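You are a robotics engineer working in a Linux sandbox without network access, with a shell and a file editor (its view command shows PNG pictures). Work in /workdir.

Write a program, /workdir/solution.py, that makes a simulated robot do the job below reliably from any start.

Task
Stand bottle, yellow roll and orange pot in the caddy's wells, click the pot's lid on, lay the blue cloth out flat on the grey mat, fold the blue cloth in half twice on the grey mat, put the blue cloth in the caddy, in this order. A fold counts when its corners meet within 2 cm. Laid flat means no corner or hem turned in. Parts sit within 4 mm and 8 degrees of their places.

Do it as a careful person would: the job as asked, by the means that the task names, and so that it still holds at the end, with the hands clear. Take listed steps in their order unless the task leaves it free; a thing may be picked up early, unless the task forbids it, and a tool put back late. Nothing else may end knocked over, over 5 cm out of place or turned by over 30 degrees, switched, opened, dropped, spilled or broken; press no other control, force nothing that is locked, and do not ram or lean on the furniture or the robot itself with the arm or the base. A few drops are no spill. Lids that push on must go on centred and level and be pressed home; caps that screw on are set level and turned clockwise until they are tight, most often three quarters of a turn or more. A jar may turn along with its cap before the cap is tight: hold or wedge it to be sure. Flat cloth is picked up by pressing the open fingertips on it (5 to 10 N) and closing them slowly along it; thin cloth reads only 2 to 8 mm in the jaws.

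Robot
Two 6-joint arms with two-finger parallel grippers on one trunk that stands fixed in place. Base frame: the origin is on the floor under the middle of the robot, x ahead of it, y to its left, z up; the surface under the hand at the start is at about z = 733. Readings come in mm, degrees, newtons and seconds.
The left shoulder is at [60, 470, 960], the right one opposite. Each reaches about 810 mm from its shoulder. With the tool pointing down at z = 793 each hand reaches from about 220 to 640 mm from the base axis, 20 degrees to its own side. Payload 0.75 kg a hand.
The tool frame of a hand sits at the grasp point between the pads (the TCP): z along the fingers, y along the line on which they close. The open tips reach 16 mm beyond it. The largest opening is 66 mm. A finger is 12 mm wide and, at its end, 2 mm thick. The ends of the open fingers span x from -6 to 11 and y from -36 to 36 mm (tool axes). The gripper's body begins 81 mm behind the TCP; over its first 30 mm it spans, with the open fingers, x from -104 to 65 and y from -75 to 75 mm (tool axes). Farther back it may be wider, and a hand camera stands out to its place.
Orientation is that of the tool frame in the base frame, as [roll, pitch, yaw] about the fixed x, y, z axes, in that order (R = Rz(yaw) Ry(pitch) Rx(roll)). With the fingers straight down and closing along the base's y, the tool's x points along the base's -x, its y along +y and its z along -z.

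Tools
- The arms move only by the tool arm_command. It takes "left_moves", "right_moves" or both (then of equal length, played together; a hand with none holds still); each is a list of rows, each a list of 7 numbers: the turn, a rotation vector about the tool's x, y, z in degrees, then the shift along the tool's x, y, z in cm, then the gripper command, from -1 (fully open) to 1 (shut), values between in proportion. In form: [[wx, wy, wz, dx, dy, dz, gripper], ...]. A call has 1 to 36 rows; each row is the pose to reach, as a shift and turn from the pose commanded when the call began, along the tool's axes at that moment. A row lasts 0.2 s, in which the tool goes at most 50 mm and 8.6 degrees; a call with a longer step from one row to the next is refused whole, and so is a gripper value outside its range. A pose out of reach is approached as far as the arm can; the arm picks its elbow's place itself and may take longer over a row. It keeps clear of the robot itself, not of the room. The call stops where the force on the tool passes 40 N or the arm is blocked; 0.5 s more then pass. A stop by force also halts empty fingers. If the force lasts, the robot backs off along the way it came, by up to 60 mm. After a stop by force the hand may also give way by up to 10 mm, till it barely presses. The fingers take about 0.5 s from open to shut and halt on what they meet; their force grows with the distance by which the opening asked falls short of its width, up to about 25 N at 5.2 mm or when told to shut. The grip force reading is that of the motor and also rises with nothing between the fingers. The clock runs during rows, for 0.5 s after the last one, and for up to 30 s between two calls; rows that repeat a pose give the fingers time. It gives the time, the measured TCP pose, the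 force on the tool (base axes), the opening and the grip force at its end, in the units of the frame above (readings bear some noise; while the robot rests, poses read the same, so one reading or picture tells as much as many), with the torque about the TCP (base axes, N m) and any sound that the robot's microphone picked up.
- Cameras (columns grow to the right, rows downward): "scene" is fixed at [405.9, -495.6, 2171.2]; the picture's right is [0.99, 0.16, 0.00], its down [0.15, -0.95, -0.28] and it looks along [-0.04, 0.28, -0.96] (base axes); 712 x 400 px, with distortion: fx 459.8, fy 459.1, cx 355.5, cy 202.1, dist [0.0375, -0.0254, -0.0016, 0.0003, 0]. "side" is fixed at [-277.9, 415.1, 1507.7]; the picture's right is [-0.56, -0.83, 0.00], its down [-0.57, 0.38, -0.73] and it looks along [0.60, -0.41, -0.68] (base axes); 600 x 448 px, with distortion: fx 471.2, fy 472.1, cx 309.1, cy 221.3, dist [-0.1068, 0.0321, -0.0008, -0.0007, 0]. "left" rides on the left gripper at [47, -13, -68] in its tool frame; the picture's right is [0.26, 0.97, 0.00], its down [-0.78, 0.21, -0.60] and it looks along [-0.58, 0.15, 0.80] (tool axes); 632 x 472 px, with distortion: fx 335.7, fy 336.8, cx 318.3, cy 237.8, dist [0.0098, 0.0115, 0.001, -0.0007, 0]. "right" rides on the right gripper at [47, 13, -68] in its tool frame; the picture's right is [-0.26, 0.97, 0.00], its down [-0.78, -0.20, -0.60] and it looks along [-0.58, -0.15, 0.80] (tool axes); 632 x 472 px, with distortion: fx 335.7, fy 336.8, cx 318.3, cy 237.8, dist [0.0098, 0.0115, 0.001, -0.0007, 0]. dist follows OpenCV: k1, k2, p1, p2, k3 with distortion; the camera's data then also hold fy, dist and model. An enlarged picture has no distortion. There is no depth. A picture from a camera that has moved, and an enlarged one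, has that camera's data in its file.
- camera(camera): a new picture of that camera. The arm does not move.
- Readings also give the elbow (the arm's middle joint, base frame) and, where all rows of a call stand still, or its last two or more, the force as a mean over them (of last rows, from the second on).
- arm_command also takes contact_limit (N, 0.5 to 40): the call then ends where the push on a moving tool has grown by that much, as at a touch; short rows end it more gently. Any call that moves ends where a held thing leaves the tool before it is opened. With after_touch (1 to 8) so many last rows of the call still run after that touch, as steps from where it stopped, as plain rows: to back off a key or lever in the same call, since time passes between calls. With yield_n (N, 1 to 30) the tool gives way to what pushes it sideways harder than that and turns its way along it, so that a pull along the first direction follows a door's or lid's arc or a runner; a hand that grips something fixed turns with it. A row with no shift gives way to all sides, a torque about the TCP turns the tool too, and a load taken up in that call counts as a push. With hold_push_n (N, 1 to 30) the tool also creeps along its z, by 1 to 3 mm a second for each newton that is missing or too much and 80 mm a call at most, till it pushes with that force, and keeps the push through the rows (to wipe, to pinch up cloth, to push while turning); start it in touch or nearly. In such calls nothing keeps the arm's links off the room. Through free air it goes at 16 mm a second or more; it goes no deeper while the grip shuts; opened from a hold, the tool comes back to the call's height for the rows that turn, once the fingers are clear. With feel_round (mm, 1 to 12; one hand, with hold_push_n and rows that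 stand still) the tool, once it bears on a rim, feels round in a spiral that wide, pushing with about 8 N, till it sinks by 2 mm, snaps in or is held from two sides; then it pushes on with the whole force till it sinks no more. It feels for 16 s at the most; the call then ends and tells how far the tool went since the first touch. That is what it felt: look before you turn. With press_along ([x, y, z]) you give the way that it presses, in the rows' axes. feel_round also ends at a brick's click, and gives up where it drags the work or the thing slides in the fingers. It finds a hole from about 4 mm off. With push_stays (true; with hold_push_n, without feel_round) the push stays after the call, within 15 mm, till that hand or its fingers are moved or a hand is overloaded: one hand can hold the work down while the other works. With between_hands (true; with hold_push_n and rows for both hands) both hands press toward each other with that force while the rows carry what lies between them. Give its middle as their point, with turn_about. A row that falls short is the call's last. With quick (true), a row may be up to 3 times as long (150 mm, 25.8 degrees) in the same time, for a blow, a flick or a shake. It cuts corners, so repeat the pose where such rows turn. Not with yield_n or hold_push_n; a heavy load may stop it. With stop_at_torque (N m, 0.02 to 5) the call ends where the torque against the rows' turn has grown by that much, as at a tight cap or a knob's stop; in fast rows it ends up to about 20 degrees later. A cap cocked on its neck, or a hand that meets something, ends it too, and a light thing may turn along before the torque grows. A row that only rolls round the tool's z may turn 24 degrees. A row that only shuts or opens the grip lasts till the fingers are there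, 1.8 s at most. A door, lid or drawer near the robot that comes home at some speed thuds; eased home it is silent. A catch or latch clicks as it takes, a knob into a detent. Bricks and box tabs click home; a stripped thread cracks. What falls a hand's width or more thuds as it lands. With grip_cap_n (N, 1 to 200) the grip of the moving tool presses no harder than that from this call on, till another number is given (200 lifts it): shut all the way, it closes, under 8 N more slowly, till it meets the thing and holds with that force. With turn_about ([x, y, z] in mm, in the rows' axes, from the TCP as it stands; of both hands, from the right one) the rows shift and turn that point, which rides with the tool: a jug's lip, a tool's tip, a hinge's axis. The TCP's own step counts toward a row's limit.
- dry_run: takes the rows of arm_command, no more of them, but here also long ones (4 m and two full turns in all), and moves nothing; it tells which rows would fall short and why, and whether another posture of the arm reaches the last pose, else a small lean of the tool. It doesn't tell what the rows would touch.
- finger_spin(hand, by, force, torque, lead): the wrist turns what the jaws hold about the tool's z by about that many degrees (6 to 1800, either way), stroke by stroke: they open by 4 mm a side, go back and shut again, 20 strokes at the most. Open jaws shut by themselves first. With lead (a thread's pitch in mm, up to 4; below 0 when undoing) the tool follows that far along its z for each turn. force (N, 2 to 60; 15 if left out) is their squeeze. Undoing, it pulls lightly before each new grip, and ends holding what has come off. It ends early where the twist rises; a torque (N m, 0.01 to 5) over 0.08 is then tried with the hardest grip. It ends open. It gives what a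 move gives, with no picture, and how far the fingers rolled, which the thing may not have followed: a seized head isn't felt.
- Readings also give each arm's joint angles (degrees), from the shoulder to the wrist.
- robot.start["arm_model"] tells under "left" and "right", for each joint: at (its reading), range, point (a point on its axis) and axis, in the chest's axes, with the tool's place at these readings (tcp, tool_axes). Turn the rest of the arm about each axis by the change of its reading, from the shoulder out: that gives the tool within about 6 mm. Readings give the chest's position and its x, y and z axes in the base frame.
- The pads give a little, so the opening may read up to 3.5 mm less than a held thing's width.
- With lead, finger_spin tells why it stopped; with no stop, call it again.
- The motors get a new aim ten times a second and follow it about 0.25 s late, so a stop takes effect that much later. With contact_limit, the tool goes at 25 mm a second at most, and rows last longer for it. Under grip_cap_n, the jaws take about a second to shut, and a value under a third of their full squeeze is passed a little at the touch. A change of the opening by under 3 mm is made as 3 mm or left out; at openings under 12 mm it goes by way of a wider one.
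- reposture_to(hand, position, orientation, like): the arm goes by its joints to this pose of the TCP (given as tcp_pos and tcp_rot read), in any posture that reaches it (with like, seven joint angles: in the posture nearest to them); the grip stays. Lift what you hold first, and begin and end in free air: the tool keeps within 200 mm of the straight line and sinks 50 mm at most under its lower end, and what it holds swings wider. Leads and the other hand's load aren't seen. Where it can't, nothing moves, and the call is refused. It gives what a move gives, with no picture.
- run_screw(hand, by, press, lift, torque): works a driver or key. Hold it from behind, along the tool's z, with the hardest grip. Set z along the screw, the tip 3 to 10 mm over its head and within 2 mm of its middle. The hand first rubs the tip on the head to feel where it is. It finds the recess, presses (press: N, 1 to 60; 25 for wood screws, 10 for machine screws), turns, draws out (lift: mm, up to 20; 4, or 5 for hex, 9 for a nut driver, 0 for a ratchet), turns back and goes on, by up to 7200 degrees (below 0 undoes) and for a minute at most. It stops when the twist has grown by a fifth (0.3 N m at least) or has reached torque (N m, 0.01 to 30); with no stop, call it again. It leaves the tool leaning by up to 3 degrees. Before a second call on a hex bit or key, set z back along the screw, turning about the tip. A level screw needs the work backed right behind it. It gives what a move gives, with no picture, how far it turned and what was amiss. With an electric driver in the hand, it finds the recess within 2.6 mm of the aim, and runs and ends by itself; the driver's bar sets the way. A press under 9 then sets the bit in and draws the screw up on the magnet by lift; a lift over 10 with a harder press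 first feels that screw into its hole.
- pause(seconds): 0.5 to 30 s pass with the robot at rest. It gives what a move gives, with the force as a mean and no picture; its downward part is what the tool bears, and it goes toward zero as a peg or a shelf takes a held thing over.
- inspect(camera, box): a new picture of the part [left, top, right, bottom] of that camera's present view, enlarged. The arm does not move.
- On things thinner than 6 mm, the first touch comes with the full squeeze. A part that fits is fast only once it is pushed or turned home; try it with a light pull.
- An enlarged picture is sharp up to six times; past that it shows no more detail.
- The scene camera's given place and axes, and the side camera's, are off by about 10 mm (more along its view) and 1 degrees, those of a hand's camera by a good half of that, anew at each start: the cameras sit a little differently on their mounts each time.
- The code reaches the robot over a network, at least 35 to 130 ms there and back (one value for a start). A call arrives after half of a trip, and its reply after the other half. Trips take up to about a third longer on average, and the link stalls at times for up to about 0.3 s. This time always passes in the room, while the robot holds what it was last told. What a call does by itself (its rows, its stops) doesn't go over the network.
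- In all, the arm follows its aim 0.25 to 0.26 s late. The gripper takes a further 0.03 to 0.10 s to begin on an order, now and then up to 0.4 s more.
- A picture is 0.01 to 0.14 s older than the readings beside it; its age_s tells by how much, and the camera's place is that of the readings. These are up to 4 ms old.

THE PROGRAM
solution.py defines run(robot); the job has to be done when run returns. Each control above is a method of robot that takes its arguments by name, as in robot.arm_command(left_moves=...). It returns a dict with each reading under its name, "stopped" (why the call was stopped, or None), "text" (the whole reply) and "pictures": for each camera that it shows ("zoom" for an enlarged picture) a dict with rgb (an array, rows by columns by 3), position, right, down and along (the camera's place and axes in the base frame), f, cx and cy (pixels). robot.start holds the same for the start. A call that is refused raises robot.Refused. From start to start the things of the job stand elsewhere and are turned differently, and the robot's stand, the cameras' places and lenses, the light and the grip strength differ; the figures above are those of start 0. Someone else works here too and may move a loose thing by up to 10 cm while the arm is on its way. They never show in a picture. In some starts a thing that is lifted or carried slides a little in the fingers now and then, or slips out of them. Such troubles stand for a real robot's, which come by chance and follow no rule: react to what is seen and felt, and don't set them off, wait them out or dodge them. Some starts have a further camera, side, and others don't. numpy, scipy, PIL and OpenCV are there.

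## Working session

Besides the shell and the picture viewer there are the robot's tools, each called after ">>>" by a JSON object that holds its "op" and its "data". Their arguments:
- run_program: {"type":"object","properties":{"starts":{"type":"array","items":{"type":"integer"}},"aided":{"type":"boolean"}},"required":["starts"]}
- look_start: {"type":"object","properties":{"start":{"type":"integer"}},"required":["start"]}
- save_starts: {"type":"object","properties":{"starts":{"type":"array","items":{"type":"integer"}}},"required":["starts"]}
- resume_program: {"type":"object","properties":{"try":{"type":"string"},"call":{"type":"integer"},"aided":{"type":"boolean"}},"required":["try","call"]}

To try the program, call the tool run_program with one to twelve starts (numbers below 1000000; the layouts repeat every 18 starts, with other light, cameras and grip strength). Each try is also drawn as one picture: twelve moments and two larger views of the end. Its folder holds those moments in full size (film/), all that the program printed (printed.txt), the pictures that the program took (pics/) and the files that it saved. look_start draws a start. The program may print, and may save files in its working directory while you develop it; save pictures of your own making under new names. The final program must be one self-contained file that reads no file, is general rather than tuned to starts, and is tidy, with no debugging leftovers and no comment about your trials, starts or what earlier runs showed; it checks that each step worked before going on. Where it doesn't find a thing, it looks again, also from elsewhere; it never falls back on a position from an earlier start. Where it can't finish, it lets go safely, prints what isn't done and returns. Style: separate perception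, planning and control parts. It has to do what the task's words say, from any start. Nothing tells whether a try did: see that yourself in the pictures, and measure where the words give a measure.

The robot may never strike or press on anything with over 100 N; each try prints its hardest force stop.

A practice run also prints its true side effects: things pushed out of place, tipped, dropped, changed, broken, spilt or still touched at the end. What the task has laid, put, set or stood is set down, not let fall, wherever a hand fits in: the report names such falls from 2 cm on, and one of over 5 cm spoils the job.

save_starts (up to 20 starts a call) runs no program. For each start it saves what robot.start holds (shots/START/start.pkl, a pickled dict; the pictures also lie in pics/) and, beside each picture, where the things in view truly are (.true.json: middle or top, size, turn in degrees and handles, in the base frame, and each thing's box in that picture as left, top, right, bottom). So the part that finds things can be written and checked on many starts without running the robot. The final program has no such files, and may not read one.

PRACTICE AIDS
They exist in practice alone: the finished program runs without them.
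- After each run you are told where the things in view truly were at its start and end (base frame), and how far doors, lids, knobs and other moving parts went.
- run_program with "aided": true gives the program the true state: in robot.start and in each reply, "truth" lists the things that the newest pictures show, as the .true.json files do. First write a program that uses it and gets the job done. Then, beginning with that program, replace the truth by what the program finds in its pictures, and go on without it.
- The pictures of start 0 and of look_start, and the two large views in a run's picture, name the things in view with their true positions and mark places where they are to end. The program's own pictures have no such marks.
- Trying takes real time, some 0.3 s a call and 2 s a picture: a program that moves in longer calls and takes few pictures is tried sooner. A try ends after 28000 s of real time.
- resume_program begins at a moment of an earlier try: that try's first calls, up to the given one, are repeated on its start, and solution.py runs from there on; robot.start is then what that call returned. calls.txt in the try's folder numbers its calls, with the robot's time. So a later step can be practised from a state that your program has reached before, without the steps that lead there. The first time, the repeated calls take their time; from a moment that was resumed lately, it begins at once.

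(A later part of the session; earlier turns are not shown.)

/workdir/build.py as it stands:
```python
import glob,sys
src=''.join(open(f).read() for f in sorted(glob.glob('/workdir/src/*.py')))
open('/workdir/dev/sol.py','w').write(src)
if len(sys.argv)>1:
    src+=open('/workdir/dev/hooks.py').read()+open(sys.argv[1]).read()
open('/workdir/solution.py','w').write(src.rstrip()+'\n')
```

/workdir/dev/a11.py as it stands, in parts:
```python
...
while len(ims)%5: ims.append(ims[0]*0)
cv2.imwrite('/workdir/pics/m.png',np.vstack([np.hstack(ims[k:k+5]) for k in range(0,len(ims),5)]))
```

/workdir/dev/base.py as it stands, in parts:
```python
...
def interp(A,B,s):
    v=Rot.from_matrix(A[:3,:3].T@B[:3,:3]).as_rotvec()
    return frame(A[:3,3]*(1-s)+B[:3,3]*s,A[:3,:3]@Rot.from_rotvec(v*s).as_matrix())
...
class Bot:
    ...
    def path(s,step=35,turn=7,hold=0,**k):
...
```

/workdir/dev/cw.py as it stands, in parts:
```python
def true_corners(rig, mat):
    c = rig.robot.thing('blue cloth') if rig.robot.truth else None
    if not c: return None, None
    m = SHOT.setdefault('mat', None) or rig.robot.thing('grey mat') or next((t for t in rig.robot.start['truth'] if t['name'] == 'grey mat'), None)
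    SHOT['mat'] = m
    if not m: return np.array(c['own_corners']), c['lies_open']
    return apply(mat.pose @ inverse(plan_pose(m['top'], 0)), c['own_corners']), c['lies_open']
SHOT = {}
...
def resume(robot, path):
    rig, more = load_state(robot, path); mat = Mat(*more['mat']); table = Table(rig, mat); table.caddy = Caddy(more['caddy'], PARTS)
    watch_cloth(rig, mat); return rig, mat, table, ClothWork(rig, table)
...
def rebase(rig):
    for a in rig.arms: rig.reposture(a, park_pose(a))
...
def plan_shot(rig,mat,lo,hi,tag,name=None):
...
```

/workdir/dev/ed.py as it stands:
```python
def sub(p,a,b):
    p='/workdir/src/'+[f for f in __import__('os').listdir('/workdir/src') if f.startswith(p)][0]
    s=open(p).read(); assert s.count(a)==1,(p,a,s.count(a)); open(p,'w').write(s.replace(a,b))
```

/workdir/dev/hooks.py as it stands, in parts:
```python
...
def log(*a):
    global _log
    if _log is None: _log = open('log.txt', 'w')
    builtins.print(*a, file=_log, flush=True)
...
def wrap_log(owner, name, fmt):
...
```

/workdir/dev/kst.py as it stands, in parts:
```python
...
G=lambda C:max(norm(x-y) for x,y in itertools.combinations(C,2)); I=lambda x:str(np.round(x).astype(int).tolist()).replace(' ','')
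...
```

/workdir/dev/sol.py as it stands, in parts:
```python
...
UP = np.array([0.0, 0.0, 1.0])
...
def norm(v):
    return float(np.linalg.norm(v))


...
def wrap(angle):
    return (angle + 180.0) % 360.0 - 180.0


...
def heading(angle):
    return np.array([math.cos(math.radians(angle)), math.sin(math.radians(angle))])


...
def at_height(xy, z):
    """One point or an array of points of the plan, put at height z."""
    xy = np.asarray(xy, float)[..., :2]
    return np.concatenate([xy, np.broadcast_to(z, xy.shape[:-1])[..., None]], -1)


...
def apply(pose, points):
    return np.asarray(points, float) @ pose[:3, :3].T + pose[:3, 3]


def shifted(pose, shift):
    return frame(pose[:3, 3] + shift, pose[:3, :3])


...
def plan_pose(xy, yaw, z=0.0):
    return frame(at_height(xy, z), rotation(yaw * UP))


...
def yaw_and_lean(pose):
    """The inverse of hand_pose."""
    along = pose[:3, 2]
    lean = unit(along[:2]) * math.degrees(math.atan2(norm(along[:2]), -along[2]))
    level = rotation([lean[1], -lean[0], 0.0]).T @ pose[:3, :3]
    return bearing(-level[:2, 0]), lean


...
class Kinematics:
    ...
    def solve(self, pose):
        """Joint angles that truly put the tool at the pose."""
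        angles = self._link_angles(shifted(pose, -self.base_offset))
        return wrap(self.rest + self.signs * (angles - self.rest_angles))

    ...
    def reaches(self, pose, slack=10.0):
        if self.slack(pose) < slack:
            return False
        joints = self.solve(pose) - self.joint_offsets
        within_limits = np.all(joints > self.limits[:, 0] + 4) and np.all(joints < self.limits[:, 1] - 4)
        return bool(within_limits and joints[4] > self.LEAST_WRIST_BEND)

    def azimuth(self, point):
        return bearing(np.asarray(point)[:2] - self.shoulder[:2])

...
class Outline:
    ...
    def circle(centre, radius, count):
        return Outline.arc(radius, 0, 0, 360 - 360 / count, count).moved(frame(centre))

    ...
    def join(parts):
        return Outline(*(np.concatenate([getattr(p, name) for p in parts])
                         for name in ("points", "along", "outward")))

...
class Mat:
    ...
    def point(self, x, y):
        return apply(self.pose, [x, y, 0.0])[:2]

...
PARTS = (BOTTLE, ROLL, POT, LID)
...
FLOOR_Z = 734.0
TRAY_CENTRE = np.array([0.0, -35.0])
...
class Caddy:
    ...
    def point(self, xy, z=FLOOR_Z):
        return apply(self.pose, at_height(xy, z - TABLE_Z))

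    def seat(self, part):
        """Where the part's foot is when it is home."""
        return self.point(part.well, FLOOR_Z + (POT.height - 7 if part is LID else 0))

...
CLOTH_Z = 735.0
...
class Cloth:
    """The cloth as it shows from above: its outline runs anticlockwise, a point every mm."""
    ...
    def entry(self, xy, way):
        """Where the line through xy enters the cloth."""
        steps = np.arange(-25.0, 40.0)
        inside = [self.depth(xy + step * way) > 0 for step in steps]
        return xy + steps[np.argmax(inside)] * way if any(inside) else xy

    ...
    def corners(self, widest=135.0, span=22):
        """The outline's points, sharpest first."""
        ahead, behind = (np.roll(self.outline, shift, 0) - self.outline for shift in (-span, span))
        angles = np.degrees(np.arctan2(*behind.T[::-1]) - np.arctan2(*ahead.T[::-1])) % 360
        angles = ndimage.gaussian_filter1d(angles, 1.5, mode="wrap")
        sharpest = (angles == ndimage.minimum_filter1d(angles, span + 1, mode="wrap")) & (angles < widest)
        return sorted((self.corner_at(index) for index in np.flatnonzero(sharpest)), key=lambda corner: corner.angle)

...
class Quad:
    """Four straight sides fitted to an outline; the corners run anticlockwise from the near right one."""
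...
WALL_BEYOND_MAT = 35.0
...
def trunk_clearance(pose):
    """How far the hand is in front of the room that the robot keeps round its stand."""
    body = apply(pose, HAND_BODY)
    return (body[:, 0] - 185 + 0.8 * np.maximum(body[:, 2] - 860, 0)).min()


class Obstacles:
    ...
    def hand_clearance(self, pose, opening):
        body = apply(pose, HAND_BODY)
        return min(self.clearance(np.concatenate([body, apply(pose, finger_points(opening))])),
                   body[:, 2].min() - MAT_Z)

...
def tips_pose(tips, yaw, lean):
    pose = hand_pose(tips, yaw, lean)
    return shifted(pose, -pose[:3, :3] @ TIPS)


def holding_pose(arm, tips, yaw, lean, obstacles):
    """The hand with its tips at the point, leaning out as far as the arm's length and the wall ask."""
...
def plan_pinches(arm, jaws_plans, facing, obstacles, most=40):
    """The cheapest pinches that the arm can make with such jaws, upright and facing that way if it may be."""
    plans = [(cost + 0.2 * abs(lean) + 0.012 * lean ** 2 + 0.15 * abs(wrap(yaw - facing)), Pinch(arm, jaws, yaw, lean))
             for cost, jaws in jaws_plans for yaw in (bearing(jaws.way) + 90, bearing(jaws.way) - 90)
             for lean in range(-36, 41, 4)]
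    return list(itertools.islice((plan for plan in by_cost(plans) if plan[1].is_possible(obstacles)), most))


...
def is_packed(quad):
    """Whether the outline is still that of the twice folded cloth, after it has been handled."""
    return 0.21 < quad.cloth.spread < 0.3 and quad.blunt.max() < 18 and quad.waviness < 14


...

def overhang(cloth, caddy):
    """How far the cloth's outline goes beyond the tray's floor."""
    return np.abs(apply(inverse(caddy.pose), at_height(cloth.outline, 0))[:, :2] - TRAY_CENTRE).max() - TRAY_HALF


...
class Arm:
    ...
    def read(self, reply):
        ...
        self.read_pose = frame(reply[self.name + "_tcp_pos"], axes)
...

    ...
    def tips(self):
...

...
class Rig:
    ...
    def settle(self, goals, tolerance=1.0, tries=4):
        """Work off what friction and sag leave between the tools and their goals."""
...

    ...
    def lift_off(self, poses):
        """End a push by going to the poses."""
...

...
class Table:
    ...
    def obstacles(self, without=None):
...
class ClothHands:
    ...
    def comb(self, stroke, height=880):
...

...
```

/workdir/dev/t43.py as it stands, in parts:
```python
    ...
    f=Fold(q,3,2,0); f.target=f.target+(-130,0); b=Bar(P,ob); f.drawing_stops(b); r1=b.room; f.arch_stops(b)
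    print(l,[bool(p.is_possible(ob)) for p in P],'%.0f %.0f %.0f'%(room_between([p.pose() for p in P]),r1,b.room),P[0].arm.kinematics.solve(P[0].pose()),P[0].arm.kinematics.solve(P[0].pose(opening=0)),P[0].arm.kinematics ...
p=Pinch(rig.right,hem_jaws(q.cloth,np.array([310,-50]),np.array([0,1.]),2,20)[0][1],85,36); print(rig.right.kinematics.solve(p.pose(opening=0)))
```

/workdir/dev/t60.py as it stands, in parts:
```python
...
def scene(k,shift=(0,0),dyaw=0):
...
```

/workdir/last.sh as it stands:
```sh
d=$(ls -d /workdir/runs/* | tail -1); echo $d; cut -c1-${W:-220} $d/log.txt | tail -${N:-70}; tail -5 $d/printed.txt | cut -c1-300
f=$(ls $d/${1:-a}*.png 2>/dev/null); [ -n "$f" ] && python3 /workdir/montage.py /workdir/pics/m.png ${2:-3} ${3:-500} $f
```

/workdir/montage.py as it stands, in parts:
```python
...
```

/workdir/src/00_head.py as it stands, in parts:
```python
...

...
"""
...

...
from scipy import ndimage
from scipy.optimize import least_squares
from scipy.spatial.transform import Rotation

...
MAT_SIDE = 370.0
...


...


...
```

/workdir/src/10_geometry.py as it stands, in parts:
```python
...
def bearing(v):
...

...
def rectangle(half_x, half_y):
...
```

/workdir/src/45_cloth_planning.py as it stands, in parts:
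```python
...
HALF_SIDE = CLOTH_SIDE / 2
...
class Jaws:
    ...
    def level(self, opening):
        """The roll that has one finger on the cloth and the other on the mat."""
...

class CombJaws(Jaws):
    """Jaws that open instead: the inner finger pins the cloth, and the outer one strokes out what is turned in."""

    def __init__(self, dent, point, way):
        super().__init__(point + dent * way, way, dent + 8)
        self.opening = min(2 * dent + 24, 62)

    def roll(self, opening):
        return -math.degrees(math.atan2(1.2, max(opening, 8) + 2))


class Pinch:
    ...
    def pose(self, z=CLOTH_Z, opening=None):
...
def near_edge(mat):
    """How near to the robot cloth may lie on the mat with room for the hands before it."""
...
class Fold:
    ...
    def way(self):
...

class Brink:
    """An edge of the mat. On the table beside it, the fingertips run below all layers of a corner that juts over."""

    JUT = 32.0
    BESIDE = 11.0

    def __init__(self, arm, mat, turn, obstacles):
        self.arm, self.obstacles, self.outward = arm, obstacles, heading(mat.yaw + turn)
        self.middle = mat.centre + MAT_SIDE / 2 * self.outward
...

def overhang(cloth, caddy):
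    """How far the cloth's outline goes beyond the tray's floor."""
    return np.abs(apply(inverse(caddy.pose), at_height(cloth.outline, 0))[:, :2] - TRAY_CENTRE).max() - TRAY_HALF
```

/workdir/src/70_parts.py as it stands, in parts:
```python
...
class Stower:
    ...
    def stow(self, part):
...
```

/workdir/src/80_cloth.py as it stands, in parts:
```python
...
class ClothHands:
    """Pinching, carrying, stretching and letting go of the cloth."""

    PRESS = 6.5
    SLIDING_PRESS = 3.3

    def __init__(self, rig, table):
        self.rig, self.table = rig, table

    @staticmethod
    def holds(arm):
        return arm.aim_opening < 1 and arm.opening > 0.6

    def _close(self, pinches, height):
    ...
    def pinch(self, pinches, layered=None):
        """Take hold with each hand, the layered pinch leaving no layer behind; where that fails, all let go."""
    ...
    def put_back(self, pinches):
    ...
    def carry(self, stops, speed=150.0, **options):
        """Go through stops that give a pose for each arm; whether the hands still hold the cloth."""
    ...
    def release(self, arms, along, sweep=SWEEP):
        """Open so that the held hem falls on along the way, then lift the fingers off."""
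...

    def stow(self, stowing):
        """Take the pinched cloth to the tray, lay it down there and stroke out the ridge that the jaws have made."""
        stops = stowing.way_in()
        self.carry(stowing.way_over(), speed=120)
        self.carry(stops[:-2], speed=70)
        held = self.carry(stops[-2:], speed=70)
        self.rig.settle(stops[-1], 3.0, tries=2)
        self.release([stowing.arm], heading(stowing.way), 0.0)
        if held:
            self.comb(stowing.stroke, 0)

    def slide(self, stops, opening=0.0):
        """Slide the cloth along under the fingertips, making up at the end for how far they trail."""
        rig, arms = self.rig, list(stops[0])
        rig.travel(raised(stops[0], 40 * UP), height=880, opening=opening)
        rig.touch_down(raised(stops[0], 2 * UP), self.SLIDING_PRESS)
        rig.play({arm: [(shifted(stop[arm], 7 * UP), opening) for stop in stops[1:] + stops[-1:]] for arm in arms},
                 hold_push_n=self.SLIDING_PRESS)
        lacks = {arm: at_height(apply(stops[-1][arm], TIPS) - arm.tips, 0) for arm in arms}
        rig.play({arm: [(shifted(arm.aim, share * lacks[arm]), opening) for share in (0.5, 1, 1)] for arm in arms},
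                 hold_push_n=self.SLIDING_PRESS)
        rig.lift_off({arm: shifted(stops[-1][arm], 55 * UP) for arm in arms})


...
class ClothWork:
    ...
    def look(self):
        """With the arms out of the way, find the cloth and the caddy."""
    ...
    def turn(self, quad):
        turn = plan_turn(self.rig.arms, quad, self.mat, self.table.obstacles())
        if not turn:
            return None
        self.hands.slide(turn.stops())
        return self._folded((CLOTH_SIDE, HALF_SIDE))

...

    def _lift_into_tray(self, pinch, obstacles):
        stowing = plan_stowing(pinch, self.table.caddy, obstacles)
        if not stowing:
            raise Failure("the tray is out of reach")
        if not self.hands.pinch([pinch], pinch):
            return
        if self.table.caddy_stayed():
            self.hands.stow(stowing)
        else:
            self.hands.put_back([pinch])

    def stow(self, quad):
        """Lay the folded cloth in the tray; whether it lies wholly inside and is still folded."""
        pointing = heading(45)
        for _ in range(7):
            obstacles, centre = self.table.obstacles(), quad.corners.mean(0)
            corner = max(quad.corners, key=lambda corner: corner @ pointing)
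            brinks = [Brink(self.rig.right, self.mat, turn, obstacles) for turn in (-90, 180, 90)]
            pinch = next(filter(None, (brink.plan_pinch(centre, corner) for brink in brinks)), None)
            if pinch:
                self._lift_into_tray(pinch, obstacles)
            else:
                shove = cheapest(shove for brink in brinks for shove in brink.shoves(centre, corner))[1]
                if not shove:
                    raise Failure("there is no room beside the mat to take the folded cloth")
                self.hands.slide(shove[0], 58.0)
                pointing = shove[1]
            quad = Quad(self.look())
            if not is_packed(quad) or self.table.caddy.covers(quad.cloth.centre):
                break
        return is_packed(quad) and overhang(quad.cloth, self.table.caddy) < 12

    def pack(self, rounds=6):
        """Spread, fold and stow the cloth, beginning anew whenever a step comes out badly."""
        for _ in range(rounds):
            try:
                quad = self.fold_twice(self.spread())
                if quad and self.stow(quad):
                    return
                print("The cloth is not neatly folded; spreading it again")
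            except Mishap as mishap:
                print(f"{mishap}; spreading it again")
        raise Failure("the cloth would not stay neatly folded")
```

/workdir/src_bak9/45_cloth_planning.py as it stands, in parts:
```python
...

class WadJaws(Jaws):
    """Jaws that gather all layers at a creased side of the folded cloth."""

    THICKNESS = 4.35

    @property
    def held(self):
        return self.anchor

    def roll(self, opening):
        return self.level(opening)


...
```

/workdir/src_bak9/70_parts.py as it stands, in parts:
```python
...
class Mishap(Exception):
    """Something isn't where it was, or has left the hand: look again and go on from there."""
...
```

```bash
cd /workdir && cat dev/ed.py && python3 - <<'EOF'
p='/workdir/src/45_cloth_planning.py'; s=open(p).read()
i=s.index('class Brink:'); j=s.index('def overhang(')
new='''class Route:
    """A way to tow the folded cloth by its closed corner, low over the table and the rim, into the tray.

    Left to hang, the layers would part. Towed, the cloth trails like a cart, so the way has to bend gently.
    A route's figures are the cloth's middle and bearing at the start, two points that shape the way, and the
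    bearing at the end. Many routes are weighed at once, with points of the plan as complex numbers.
    """

    HELD = 73.0
    WHEELBASE = 115.0

    def __init__(self, figures, caddy):
        x, y, first, *shape, last = np.transpose(figures)
        self.figures, self.caddy, self.last = figures, caddy, np.radians(last)
        self.tray = complex(*caddy.point(TRAY_CENTRE)[:2])
        ends = (x + 1j * y + self.HELD * np.exp(1j * np.radians(first)), self.tray + (self.HELD + 8) * np.exp(1j * self.last))
        share = np.linspace(0, 1, 25)[:, None]
        points = (ends[0], ends[0] + shape[0] + 1j * shape[1], ends[1] + shape[2] + 1j * shape[3], ends[1])
        self.tips = sum(math.comb(3, k) * share ** k * (1 - share) ** (3 - k) * point for k, point in enumerate(points))
        ways = [np.radians(first)]
        for step in np.diff(self.tips, axis=0):
            ways.append(ways[-1] + (step * np.exp(-1j * ways[-1])).imag / self.WHEELBASE)
        self.ways = np.array(ways)
        self.middles = self.tips - self.HELD * np.exp(1j * self.ways)

    def _beside(self, point):
        """How far the point lies outside the cloth, all along the way."""
        local = (point - self.middles) * np.exp(-1j * (self.ways + np.pi / 4))
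        return np.maximum(np.abs(local.real), np.abs(local.imag)) - HALF_SIDE / 2

    def costs(self, arm, obstacles):
        def beyond(value, limit):
            return np.maximum(value - limit, 0) ** 2

        steps, mat = np.diff(self.tips, axis=0), obstacles.mat
        reach = self.tips - complex(*arm.kinematics.shoulder[:2])
        far = self.middles.real + HALF_SIDE / 2 ** 0.5 * np.maximum(np.abs(np.cos(self.ways)), np.abs(np.sin(self.ways)))
        per_mm = (2 + 0.05 * beyond(np.degrees(np.abs(np.angle(steps * np.exp(-1j * self.ways[:-1])))), 38)
                  + (0.05 * beyond(far - mat.centre[0], MAT_SIDE / 2 + WALL_BEYOND_MAT - 10)
                     + 0.01 * beyond(mat.centre[0] - self.middles.real, 160) + 0.05 * beyond(-self.tips.real, -255)
                     + 0.002 * beyond(np.abs(reach), 600))[1:])
        for part in PARTS[:3]:
            per_mm += 0.05 * beyond(-self._beside(complex(*self.caddy.seat(part)[:2])), -part.radius - 12)[1:]
        askew = np.degrees(self.ways[-1]) - bearing(self.caddy.pose[:2, 0])
        along = reach[0] * np.exp(-1j * self.ways[0])
        lean = (np.abs(along.imag) - np.sqrt(np.maximum(575 ** 2 - along.real ** 2, 0))) / 4
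        return ((per_mm * np.abs(steps)).sum(0) / 100 + beyond(np.degrees(np.abs(self.ways[-1] - self.last)), 0)
                + 0.06 * beyond(np.abs(askew % 90 - 45), 5) + 0.03 * beyond(lean, 0) + beyond(np.abs(along.real), 570))


def plan_route(arm, caddy, obstacles, middle, way, free):
    """The cost and the best route from the cloth's place or, if it is free to be shoved, from any place on the mat."""
    mat = obstacles.mat

    def costs(figures):
        shoving = 0.02 * np.hypot(*(figures[:2].T - middle).T) + 0.1 * np.abs(figures[2] - way)
        return Route(figures.T, caddy).costs(arm, obstacles) + shoving

    start = [(value, value) for value in (*middle, way)]
    if free:
        start = [(near_edge(mat) + 75, mat.centre[0] + 105), (mat.centre[1] - 80, mat.centre[1] + 60), (-140, -20)]
    best = differential_evolution(costs, start + [(-330, 330)] * 4 + [(-230, 60)], popsize=30, maxiter=150, tol=0.002,
                                  seed=0, polish=False, vectorized=True, updating="deferred")
    return best.fun, Route(best.x[None], caddy)


'''
s=s[:i]+new+s[j:]
s=s.replace('''class CombJaws(Jaws):''','''class WadJaws(Jaws):
    """Jaws that gather all layers at the closed corner of the folded cloth."""

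    THICKNESS = 4.35

    def roll(self, opening):
        return self.level(opening)


class CombJaws(Jaws):''')
open(p,'w').write(s)
p='/workdir/src/00_head.py'; s=open(p).read(); s=s.replace('import least_squares','import differential_evolution, least_squares'); open(p,'w').write(s)
EOF
grep -n "shoulder" src/10_geometry.py; cat > dev/t63.py <<'EOF'
from t60 import *
tiles=[]
for k in range(18):
    rig,mat,table=scene(k); ob=table.obstacles(); t0=time.time(); cad=table.caddy
    centre=np.array([near_edge(mat)+10+73,0])
    (c0,r0),(c1,r1)=[plan_route(rig.right,cad,ob,centre,-135,f) for f in (0,1)]
    r=r0 if c0<c1+8 else r1
    print(k,'%.0f %.0f'%(c0,c1),r.figures[0,[0,1,2,7]].round(),'askew %.0f'%((np.degrees(r.ways[-1,0])-bearing(cad.pose[:2,0]))%90-45),'steer %.0f'%np.degrees(np.abs(np.angle(np.diff(r.tips,axis=0)*np.exp(-1j*r.ways[:-1])))).max(),'t %.1f'%(time.time()-t0))
    im=np.full((270,390,3),255,np.uint8); m=mat.centre; U=lambda p:(int((170-p[1])*.5),int((m[0]+230-p[0])*.5)); Z=lambda z:U((z.real,z.imag))
    cv2.rectangle(im,U(m+185),U(m-185),(200,200,200),-1); cv2.rectangle(im,U((m[0]+220,300)),U((m[0]-223,-900)),(100,100,100),1)
    cv2.polylines(im,[np.array([U(cad.point(TRAY_CENTRE+p)) for p in rectangle(95,95)])],True,(0,128,0),2)
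    for p in PARTS[:3]: cv2.circle(im,U(cad.seat(p)),int(p.radius/2),(0,128,255),-1)
    for n in range(0,25,4): cv2.polylines(im,[np.array([Z(r.middles[n,0]+103*np.exp(1j*(r.ways[n,0]+a*np.pi/2))) for a in range(4)])],True,(255,120,0),1)
    cv2.polylines(im,[np.array([Z(z) for z in r.tips[:,0]])],False,(0,0,255),2)
    cv2.putText(im,'%d %s'%(k,'shove' if r is r1 else ''),(5,20),0,.7,(0,0,255),2); tiles.append(im)
cv2.imwrite('/workdir/pics/m.png',np.vstack([np.hstack(tiles[i:i+4]+[np.full_like(tiles[0],255)]*(4-len(tiles[i:i+4]))) for i in range(0,18,4)]))
EOF
```

```text
def sub(p,a,b):
    p='/workdir/src/'+[f for f in __import__('os').listdir('/workdir/src') if f.startswith(p)][0]
    s=open(p).read(); assert s.count(a)==1,(p,a,s.count(a)); open(p,'w').write(s.replace(a,b))
137:        self.shoulder, self.elbow, self.wrist = self.points[[1, 2, 4]]
138:        self.upper = norm(self.elbow - self.shoulder)
156:        """Azimuth, shoulder, elbow, forearm roll, wrist bend and tool roll, elbow up."""
157:        reach = pose[:3, 3] - self.hand * pose[:3, 2] - self.shoulder
181:    def shoulder_to_wrist(self, pose):
182:        return pose[:3, 3] - self.hand * pose[:3, 2] - self.base_offset - self.shoulder
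186:        return self.upper + self.fore - norm(self.shoulder_to_wrist(pose))
196:        return bearing(np.asarray(point)[:2] - self.shoulder[:2])
200:        rough = bearing(self.shoulder_to_wrist(pose)) - self.signs[5] * self.solve(pose)[5]
```

```bash
cd /workdir && python3 build.py >/dev/null && cd dev && python3 t63.py
```

```text
0 16 16 [ 378.    0. -135.   -4.] askew -10 steer 45 t 0.6
1 156 38 [ 551.  -51. -111. -102.] askew -17 steer 45 t 0.5
2 69 11 [ 553.  -51. -122. -125.] askew 7 steer 41 t 0.5
3 8 7 [ 393.    0. -135.  -83.] askew 5 steer 39 t 0.6
4 10 10 [ 378.    0. -135.  -95.] askew 6 steer 39 t 0.6
5 9 8 [ 393.    0. -135. -100.] askew 7 steer 43 t 0.5
6 53 218 [ 393.    0. -135.   37.] askew -15 steer 52 t 0.6
7 36 10 [ 504.  -51. -135. -113.] askew 5 steer 39 t 0.5
8 129 100 [ 570.  -51. -103. -116.] askew -19 steer 44 t 0.5
9 266 42 [ 548.  -51.  -97. -220.] askew 11 steer 50 t 0.6
10 8 8 [ 378.    0. -135.  -53.] askew -5 steer 38 t 0.6
11 9 9 [ 393.    0. -135.  -30.] askew -6 steer 39 t 0.5
12 9 9 [ 378.    0. -135.  -36.] askew -6 steer 39 t 0.6
13 8 8 [ 393.    0. -135.  -50.] askew -6 steer 39 t 0.6
14 37 11 [ 538.  -51. -135. -108.] askew 5 steer 39 t 0.6
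15 62 11 [ 553.  -51. -127. -131.] askew 7 steer 41 t 0.6
16 16 15 [ 443.    0. -135.   -3.] askew -10 steer 44 t 0.6
17 7 7 [ 393.    0. -135.  -52.] askew -5 steer 38 t 0.6
```

View /workdir/pics/m.png

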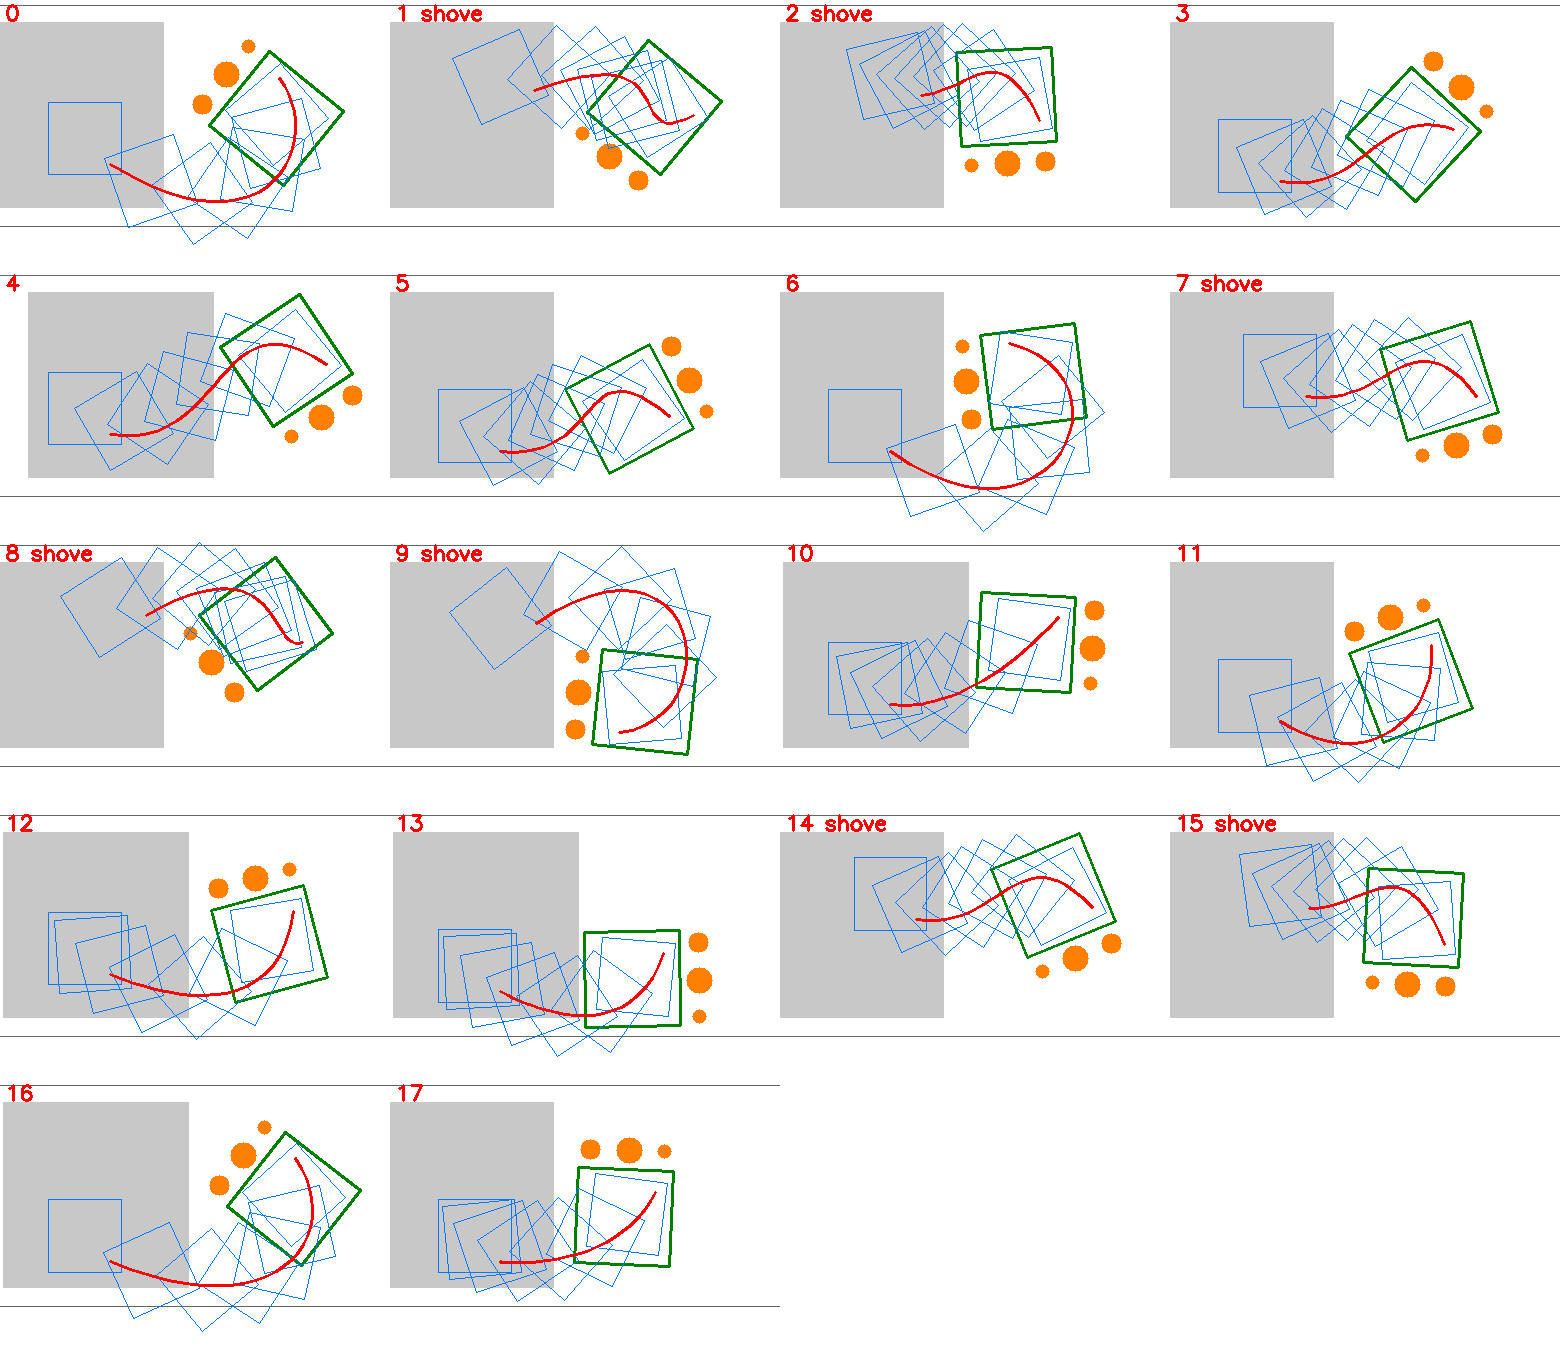

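```bash
cd /workdir && python3 - <<'EOF'
import sys; sys.path.insert(0,'dev')
from ed import sub
sub('45','''def overhang(cloth, caddy):''','''def plan_shove(arm, middle, way, route, obstacles):
    """Stops for open fingertips that slide the cloth from its place to the route's start, or None."""
    goal, angle = route.figures[0, :2], np.clip(route.figures[0, 2] - way, -40, 40)
    marks = np.linspace((*middle, -angle / 2), (*goal, angle / 2), 3 + int(max(norm(goal - middle) / 10, abs(angle) / 3)))
    yaws = arm.kinematics.azimuth(goal) + marks[:, 2]
    for lean in range(0, 41, 4):
        poses = [tips_pose(at_height(mark, CLOTH_Z + 3), yaw, lean * heading(yaw)) for mark, yaw in zip(marks, yaws)]
        if all(arm.kinematics.reaches(shifted(pose, 20 * UP), 14) and obstacles.hand_clearance(pose, 58) > 5 for pose in poses):
            return [{arm: pose} for pose in poses]
    return None


def plan_tow(arm, cloth, corner, route, obstacles):
    """The pinch on the closed corner and the hand's stops along the route, or None."""
    inward = -heading(route.figures[0, 2])
    jaws = WadJaws(cloth.entry(corner, inward), inward, 30.0)
    pinches = [pinch for _, pinch in plan_pinches(arm, [(0.0, jaws)], bearing(inward) - 90, obstacles)
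               if abs(wrap(pinch.yaw - bearing(inward) + 90)) < 1]
    if not pinches:
        return None
    left = np.append(np.cumsum(np.abs(np.diff(route.tips[::-1, 0])))[::-1], 0)
    heights = FLOOR_Z + np.interp(left, (0, 12, 45, 110, left[0] - 40, left[0]), (9, 20, 36, 46, 46, 28))
    leans = [np.zeros(2)] + [size * heading(way) for size in (10, 20, 30) for way in range(0, 360, 45)]
    lean, stops = pinches[0].lean * heading(pinches[0].yaw), []
    for tips, height, way in zip(route.tips[:, 0], heights, np.degrees(route.ways[:, 0])):
        poses = [holding_pose(arm, np.array([tips.real, tips.imag, height]), way + 90, one, obstacles) for one in leans]
        pose = min(poses, key=lambda pose: norm(yaw_and_lean(pose)[1]) + 0.7 * norm(yaw_and_lean(pose)[1] - lean)
                   - 6 * min(obstacles.hand_clearance(pose, 16), trunk_clearance(pose), 7))
        lean = yaw_and_lean(pose)[1]
        stops.append({arm: pose})
    return pinches[0], stops


def overhang(cloth, caddy):''')
p='/workdir/src/80_cloth.py'; s=open(p).read()
i=s.index('    def stow(self, stowing):'); j=s.index('    def slide(')
s=s[:i]+'''    def tow(self, pinch, stops):
        """Take the folded cloth by all its layers, draw it along the stops and let go; False if it couldn't be pinched."""
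        rig, arm = self.rig, pinch.arm
        self._close([pinch], 880)
        rig.lift_off(stops[0])
        if arm.opening < self.FOUR_LAYERS:
            self.put_back([pinch])
            return False
        self.carry(stops[1:-4], speed=100)
        self.carry(stops[-4:], speed=70)
        rig.settle(stops[-1], 3.0, tries=2)
        self.release([arm], heading(yaw_and_lean(arm.aim)[0] - 90), 2.0)
        return True

'''+s[j:]
s=s.replace("    SLIDING_PRESS = 3.3\n","    FOUR_LAYERS = 2.6\n")
s=s.replace("def slide(self, stops, opening=0.0):","def slide(self, stops, opening, press):").replace("self.SLIDING_PRESS","press")
s=s.replace("self.hands.slide(turn.stops())","self.hands.slide(turn.stops(), 0.0, 3.3)")
i=s.index('    def _lift_into_tray('); j=s.index('    def pack(')
s=s[:i]+'''    def stow(self, quad):
        """Tow the folded cloth into the tray, shoving it to a better start if need be; the outline that it is left with."""
        arm, way = self.rig.right, -135.0
        for tries in range(6):
            obstacles, caddy, middle = self.table.obstacles(), self.table.caddy, quad.corners.mean(0)
            corner = max(quad.corners, key=lambda corner: corner @ heading(way))
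            way += wrap(bearing(corner - middle) - way)
            (cost, route), (least, better) = (plan_route(arm, caddy, obstacles, middle, way, free) for free in (False, True))
            tow = plan_tow(arm, quad.cloth, corner, route, obstacles)
            shove = plan_shove(arm, middle, way, better, obstacles)
            if shove and (not tow or cost > least + 8 + 12 * tries):
                self.hands.slide(shove, 58.0, 5.5)
                way += np.clip(better.figures[0, 2] - way, -40, 40) / 2
            elif not tow:
                raise Mishap("the folded cloth lies out of reach")
            elif self.hands.tow(*tow):
                break
            quad = Quad(self.look())
            if not is_packed(quad):
                return quad
        return Quad(self.look())

'''+s[j:]
open(p,'w').write(s)
EOF
grep -n "def caddy_stayed" -A14 src/70_parts.py; grep -n "def follow_caddy" -A14 src/70_parts.py
cat > dev/t64.py <<'EOF'
from t60 import *
for k in range(18):
    rig,mat,table=scene(k); ob=table.obstacles(); t0=time.time(); cad=table.caddy; a=rig.right
    centre=np.array([near_edge(mat)+10+73,0]); way=-135; sh=None
    (c0,r0),(c1,r1)=[plan_route(a,cad,ob,centre,way,f) for f in (0,1)]
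    if c0>c1+8:
        sh=plan_shove(a,centre,way,r1,ob); centre,way=r1.figures[0,:2],r1.figures[0,2]; c0,r0=plan_route(a,cad,ob,centre,way,0)
    cl=Cloth(apply(plan_pose(centre,way+45),at_height(rectangle(73,73),0))[:,:2]); t1=time.time()
    tow=plan_tow(a,cl,centre+103*heading(way),r0,ob)
    if not tow: print(k,'NO PINCH'); continue
    P=[s[a] for s in tow[1]]
    print(k,'%.0f'%c0,'shove lean',sh and round(norm(yaw_and_lean(sh[0][a])[1])),'pinch',tow[0].lean,'room %.0f trunk %.0f'%(min(ob.hand_clearance(p,16) for p in P),min(map(trunk_clearance,P))),'reach',all(a.kinematics.reaches(p) for p in P),'leans',' '.join('%.0f'%norm(yaw_and_lean(p)[1]) for p in P),'j6 %.0f %.0f'%(min(a.kinematics.solve(p)[5] for p in P),max(a.kinematics.solve(p)[5] for p in P)),'t %.1f'%(time.time()-t1))
EOF
python3 build.py && cd dev && python3 t64.py
```

```text
98:    def caddy_stayed(self):
99-        """Whether a fixed camera shows the caddy where it was, though an arm may hide some of it."""
100-        for camera in self.rig.fixed_views:
101-            caddy, share = self.caddy.fitted(self.zone_view(self.zones[2], camera))
102-            if share > 0.3 and norm(caddy.seat(POT) - self.caddy.seat(POT)) < 5:
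103-                return True
104-        return False
105-
106-
107-# =============================================================================
108-# Control: putting the round parts in the caddy
109-# =============================================================================
110-
111-class Stower:
112-    """Brings the round parts to the caddy: the left hand passes them over the mat to the right one."""
92:    def follow_caddy(self):
93-        """With the arms out of the way, keep up with the caddy's place, though the cloth may cover some of it."""
94-        view = self.zone_view(self.zones[2], "scene")
95-        caddy, share = self.caddy.fitted(view)
96-        self.caddy = caddy if share > 0.6 else find_caddy(view, *self.zones[2], self.stowed) or self.caddy
97-
98-    def caddy_stayed(self):
99-        """Whether a fixed camera shows the caddy where it was, though an arm may hide some of it."""
100-        for camera in self.rig.fixed_views:
101-            caddy, share = self.caddy.fitted(self.zone_view(self.zones[2], camera))
102-            if share > 0.3 and norm(caddy.seat(POT) - self.caddy.seat(POT)) < 5:
103-                return True
104-        return False
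105-
106-
0 16 shove lean None pinch 0 room 4 trunk 6 reach True leans 0 0 0 0 10 10 10 10 10 10 0 0 0 0 0 0 0 0 0 0 0 0 0 0 0 j6 -75 102 t 0.7
1 32 shove lean 16 pinch 0 room -0 trunk 196 reach True leans 0 0 0 0 0 0 0 0 0 0 0 0 0 0 0 0 0 0 0 0 0 0 0 0 0 j6 17 58 t 0.6
2 7 shove lean 16 pinch 8 room 4 trunk 203 reach True leans 0 0 0 0 0 0 0 0 0 0 0 0 2 4 4 4 2 0 0 0 0 0 0 0 0 j6 19 70 t 0.6
3 8 shove lean None pinch 0 room 6 trunk 77 reach True leans 0 0 0 0 0 0 0 0 0 0 0 0 0 0 0 0 0 0 0 0 0 0 0 0 0 j6 -1 101 t 0.6
4 10 shove lean None pinch 0 room 5 trunk 62 reach True leans 0 0 0 0 0 0 0 0 0 0 0 0 0 0 0 0 0 0 0 0 0 0 0 0 0 j6 -19 102 t 0.6
5 9 shove lean None pinch 0 room 7 trunk 79 reach True leans 0 0 0 0 0 0 0 0 0 0 0 0 0 0 0 0 0 0 0 0 0 0 0 0 10 j6 -1 101 t 0.6
6 53 shove lean None pinch 0 room 2 trunk 5 reach True leans 0 0 0 0 0 0 0 0 0 0 0 0 0 0 0 0 0 0 0 0 0 0 0 0 10 j6 -113 101 t 0.6
7 8 shove lean 8 pinch 0 room 5 trunk 188 reach True leans 0 0 0 0 0 0 0 0 0 0 0 0 0 0 0 0 0 0 0 0 0 0 0 0 0 j6 4 88 t 0.6
8 NO PINCH
9 35 shove lean 16 pinch 0 room 4 trunk 53 reach True leans 2 5 14 19 22 24 22 20 16 10 4 0 0 0 0 0 0 0 0 0 0 0 0 0 10 j6 16 156 t 0.7
10 8 shove lean None pinch 0 room 10 trunk 63 reach True leans 0 0 0 0 0 0 0 0 0 0 0 0 0 0 0 0 0 0 0 0 0 0 0 0 10 j6 -21 102 t 0.6
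11 9 shove lean None pinch 0 room 7 trunk 36 reach True leans 0 0 0 0 0 0 0 0 0 0 0 0 0 0 0 0 0 0 0 0 0 0 0 0 0 j6 -45 101 t 0.6
12 9 shove lean None pinch 0 room 7 trunk 22 reach True leans 0 0 0 0 0 0 0 0 0 0 0 0 0 0 0 0 0 0 0 0 0 0 0 0 0 j6 -46 102 t 0.6
13 8 shove lean None pinch 0 room 9 trunk 31 reach True leans 0 0 0 0 0 0 0 0 0 0 0 0 0 0 0 0 0 0 0 0 0 0 0 0 10 j6 -14 101 t 0.6
14 8 shove lean 12 pinch 0 room 6 trunk 222 reach True leans 0 0 0 0 0 0 0 0 0 0 0 0 0 0 4 6 8 8 8 8 4 0 0 0 0 j6 -2 86 t 0.6
15 7 shove lean 16 pinch 0 room 4 trunk 177 reach True leans 0 0 0 0 0 0 0 0 0 0 0 0 0 0 0 0 0 0 0 0 0 0 0 0 0 j6 19 76 t 0.6
16 16 shove lean None pinch 0 room 4 trunk 81 reach True leans 0 0 0 0 0 0 0 0 0 0 0 0 0 0 0 0 0 0 0 0 0 0 0 0 0 j6 -82 96 t 0.6
17 7 shove lean None pinch 0 room 7 trunk 77 reach True leans 0 0 0 0 0 0 0 0 0 0 0 0 0 0 0 0 0 0 0 0 0 0 0 0 0 j6 -23 101 t 0.6
```

```bash
cd /workdir && python3 - <<'EOF'
import sys; sys.path.insert(0,'dev')
from ed import sub
sub('45','''        for part in PARTS[:3]:
            per_mm += 0.05 * beyond(-self._beside(complex(*self.caddy.seat(part)[:2])), -part.radius - 12)[1:]
''','''        cramped = beyond(-np.abs(self.tips[0] - self.tray), -165)
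        for part in PARTS[:3]:
            well = complex(*self.caddy.seat(part)[:2])
            per_mm += 0.05 * beyond(-self._beside(well), -part.radius - 12)[1:]
            cramped += beyond(-np.abs(self.tips[0] - well), -part.radius - 85)
''')
sub('45','''beyond(np.abs(along.real), 570))''','''beyond(np.abs(along.real), 570)
                + 0.05 * cramped)''')
EOF
python3 build.py && cd dev && python3 t64.py | cut -c1-150 | grep -E "^(1|2|8|9|15) "; cd ..
cat > dev/e93.py <<'EOF'
exec(open('/workdir/dev/kst.py').read())
def watch_tow(work):
    rig=work.rig
    def TC(): rig.robot.camera(camera='scene'); return true_corners(rig,work.mat)[0]
    wrap_log(None,'plan_route',lambda r,*a:('%.0f'%r[0],I(r[1].figures[0])))
    wrap_log(ClothHands,'slide',lambda r,*a:('gap %.0f'%G(TC()),))
    wrap_log(ClothHands,'carry',lambda r,*a:(I(rig.right.tips),rig.right.opening,'gap %.0f'%G(TC()),I(TC())))
def run(robot):
    rig,mat,table,work=resume(robot,'/workdir/runs/107_start40/folded0.pkl'); rebase(rig); SHOT['folding']=1; watch_tow(work)
    q=Quad(work.look()); ob=table.obstacles(); m=q.corners.mean(0); way=bearing(q.corners[0]-m)
    r=Route(np.array([[510,-90,-105,0,0,0,0,0]]),table.caddy); work.hands.slide(plan_shove(rig.right,m,way,r,ob),58.0,5.5)
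    q=Quad(work.look()); log('now',q.corners.mean(0),[round(bearing(c-q.corners.mean(0))) for c in q.corners])
    q=work.stow(q); c=table.caddy.point(TRAY_CENTRE); plan_shot(rig,mat,c[:2]-140,c[:2]+140,'end')
EOF
python3 build.py dev/e93.py
```

```text
1 32 shove lean 16 pinch 0 room -0 trunk 196 reach True leans 0 0 0 0 0 0 0 0 0 0 0 0 0 0 0 0 0 0 0 0 0 0 0 0 0 j6 17 58 t 0.6
2 7 shove lean 16 pinch 8 room 4 trunk 203 reach True leans 0 0 0 0 0 0 0 0 0 0 0 0 2 4 4 4 2 0 0 0 0 0 0 0 0 j6 19 70 t 0.6
8 NO PINCH
9 35 shove lean 16 pinch 0 room 4 trunk 53 reach True leans 2 5 14 19 22 24 22 20 16 10 4 0 0 0 0 0 0 0 0 0 0 0 0 0 10 j6 16 156 t 0.7
15 7 shove lean 16 pinch 0 room 4 trunk 177 reach True leans 0 0 0 0 0 0 0 0 0 0 0 0 0 0 0 0 0 0 0 0 0 0 0 0 0 j6 19 76 t 0.6
```

>>> {"op": "resume_program", "data": {"try": "107_start40", "call": 605, "aided": true}}

```text
start 40: the program ran to its end; ended at 781 s after 42 calls; force stops 0; side effects: none; picture: runs/122_start40/film.png
truly, at the start (base frame, mm): caddy middle [445.0, -421.0, 745.0], turned 124.0 degrees; small cleaner bottle middle [378.0, 152.0, 782.0], turned -74.0 degrees; bag roll middle [413.0, 332.0, 772.0], turned -99.0 degrees; shard pot middle [305.0, 357.0, 760.0], turned 19.0 degrees; shard pot lid middle [272.0, 181.0, 743.0], turned -93.0 degrees; blue cloth middle [563.0, 232.0, 749.0], its own corners [[578.0, 329.0, 731.0], [577.0, 238.0, 731.0], [502.0, 91.0, 734.0], [646.0, 225.0, 732.0]], 27% lying open; grey mat top [425.0, -71.0, 733.0], turned -90.0 degrees; caddy top [474.0, -402.0, 734.0], turned 124.0 degrees
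truly, at the end (base frame, mm): caddy middle [445.0, -421.0, 745.0], turned 124.0 degrees; small cleaner bottle middle [403.0, -535.0, 786.0], turned -1.0 degrees; bag roll middle [320.0, -411.0, 776.0], turned -117.0 degrees; shard pot middle [360.0, -471.0, 764.0], turned -17.0 degrees; shard pot lid middle [360.0, -471.0, 801.0], turned -71.0 degrees; blue cloth middle [461.0, -403.0, 740.0], its own corners [[462.0, -303.0, 735.0], [474.0, -311.0, 747.0], [483.0, -305.0, 735.0], [466.0, -308.0, 739.0]], 27% lying open; grey mat top [425.0, -71.0, 733.0], turned -90.0 degrees; caddy top [474.0, -401.0, 734.0], turned 124.0 degrees
truly, parts that move: white order box left lid wing turns from 90 (shut) to 0 (open) degrees: 0 at the start, 0 to 0 on the way, 0 at the end; white order box left back ear turns from 90 (shut) to 0 (open) degrees: 0 at the start, 0 to 0 on the way, 0 at the end; white order box lid flap turns from 90 (shut) to 0 (open) degrees: 0 at the start, 0 to 0 on the way, 0 at the end; white order box lid turns from 90 (shut) to 0 (open) degrees: -0 at the start, -0 to -0 on the way, -0 at the end; white order box left side turns from 90 (shut) to 0 (open) degrees: 0 at the start, 0 to 0 on the way, 0 at the end
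```

```bash
cd /workdir && sh last.sh '[ta]' 4 360
```

```text
/workdir/runs/122_start40
LOOK 611 0.26 spread 0.26 diam 204 len [145. 150. 155. 149.] skew 3 blunt [0.6 7.7 8.  1.3] wav 1.2 c [-39.  58.] gaps [14. 16.  6. 22.  9. 16.] [[450, 71, 734], [445, 63, 744], [465, 64, 734], [450, 67, 738]]
     .slide gap 20
LOOK 625 0.27 spread 0.26 diam 204 len [147. 149. 155. 151.] skew 2 blunt [1.  6.2 8.4 2.2] wav 3.0 c [ 80. -25.] gaps [12. 16.  5. 20.  7. 17.] [[528, 3, 734], [528, -2, 744], [544, 3, 734], [528, 0, 738]]
now [511.4 -92.4] [-104, -15, 74, 166]
     .plan_route 6 [511,-92,-104,-3,-140,16,106,-96]
     .plan_route 6 [513,-144,-104,-12,-124,28,276,-96]
     .carry [483,-425,770] 2.7 gap 16 [[485,-274,773],[492,-282,776],[499,-270,769],[488,-279,772]]
     .carry [476,-474,746] 2.7 gap 20 [[470,-296,735],[481,-305,747],[490,-298,735],[474,-301,739]]
LOOK 646 0.27 spread 0.28 diam 210 len [147. 160. 153. 153.] skew 5 blunt [ 4.   1.  15.3  3.3] wav 5.7 c [  41. -334.] gaps [19. 21.  8. 16. 12. 18.] [[470, -298, 735], [482, -306, 747], [491, -300, 735], [474, -303, 73
```

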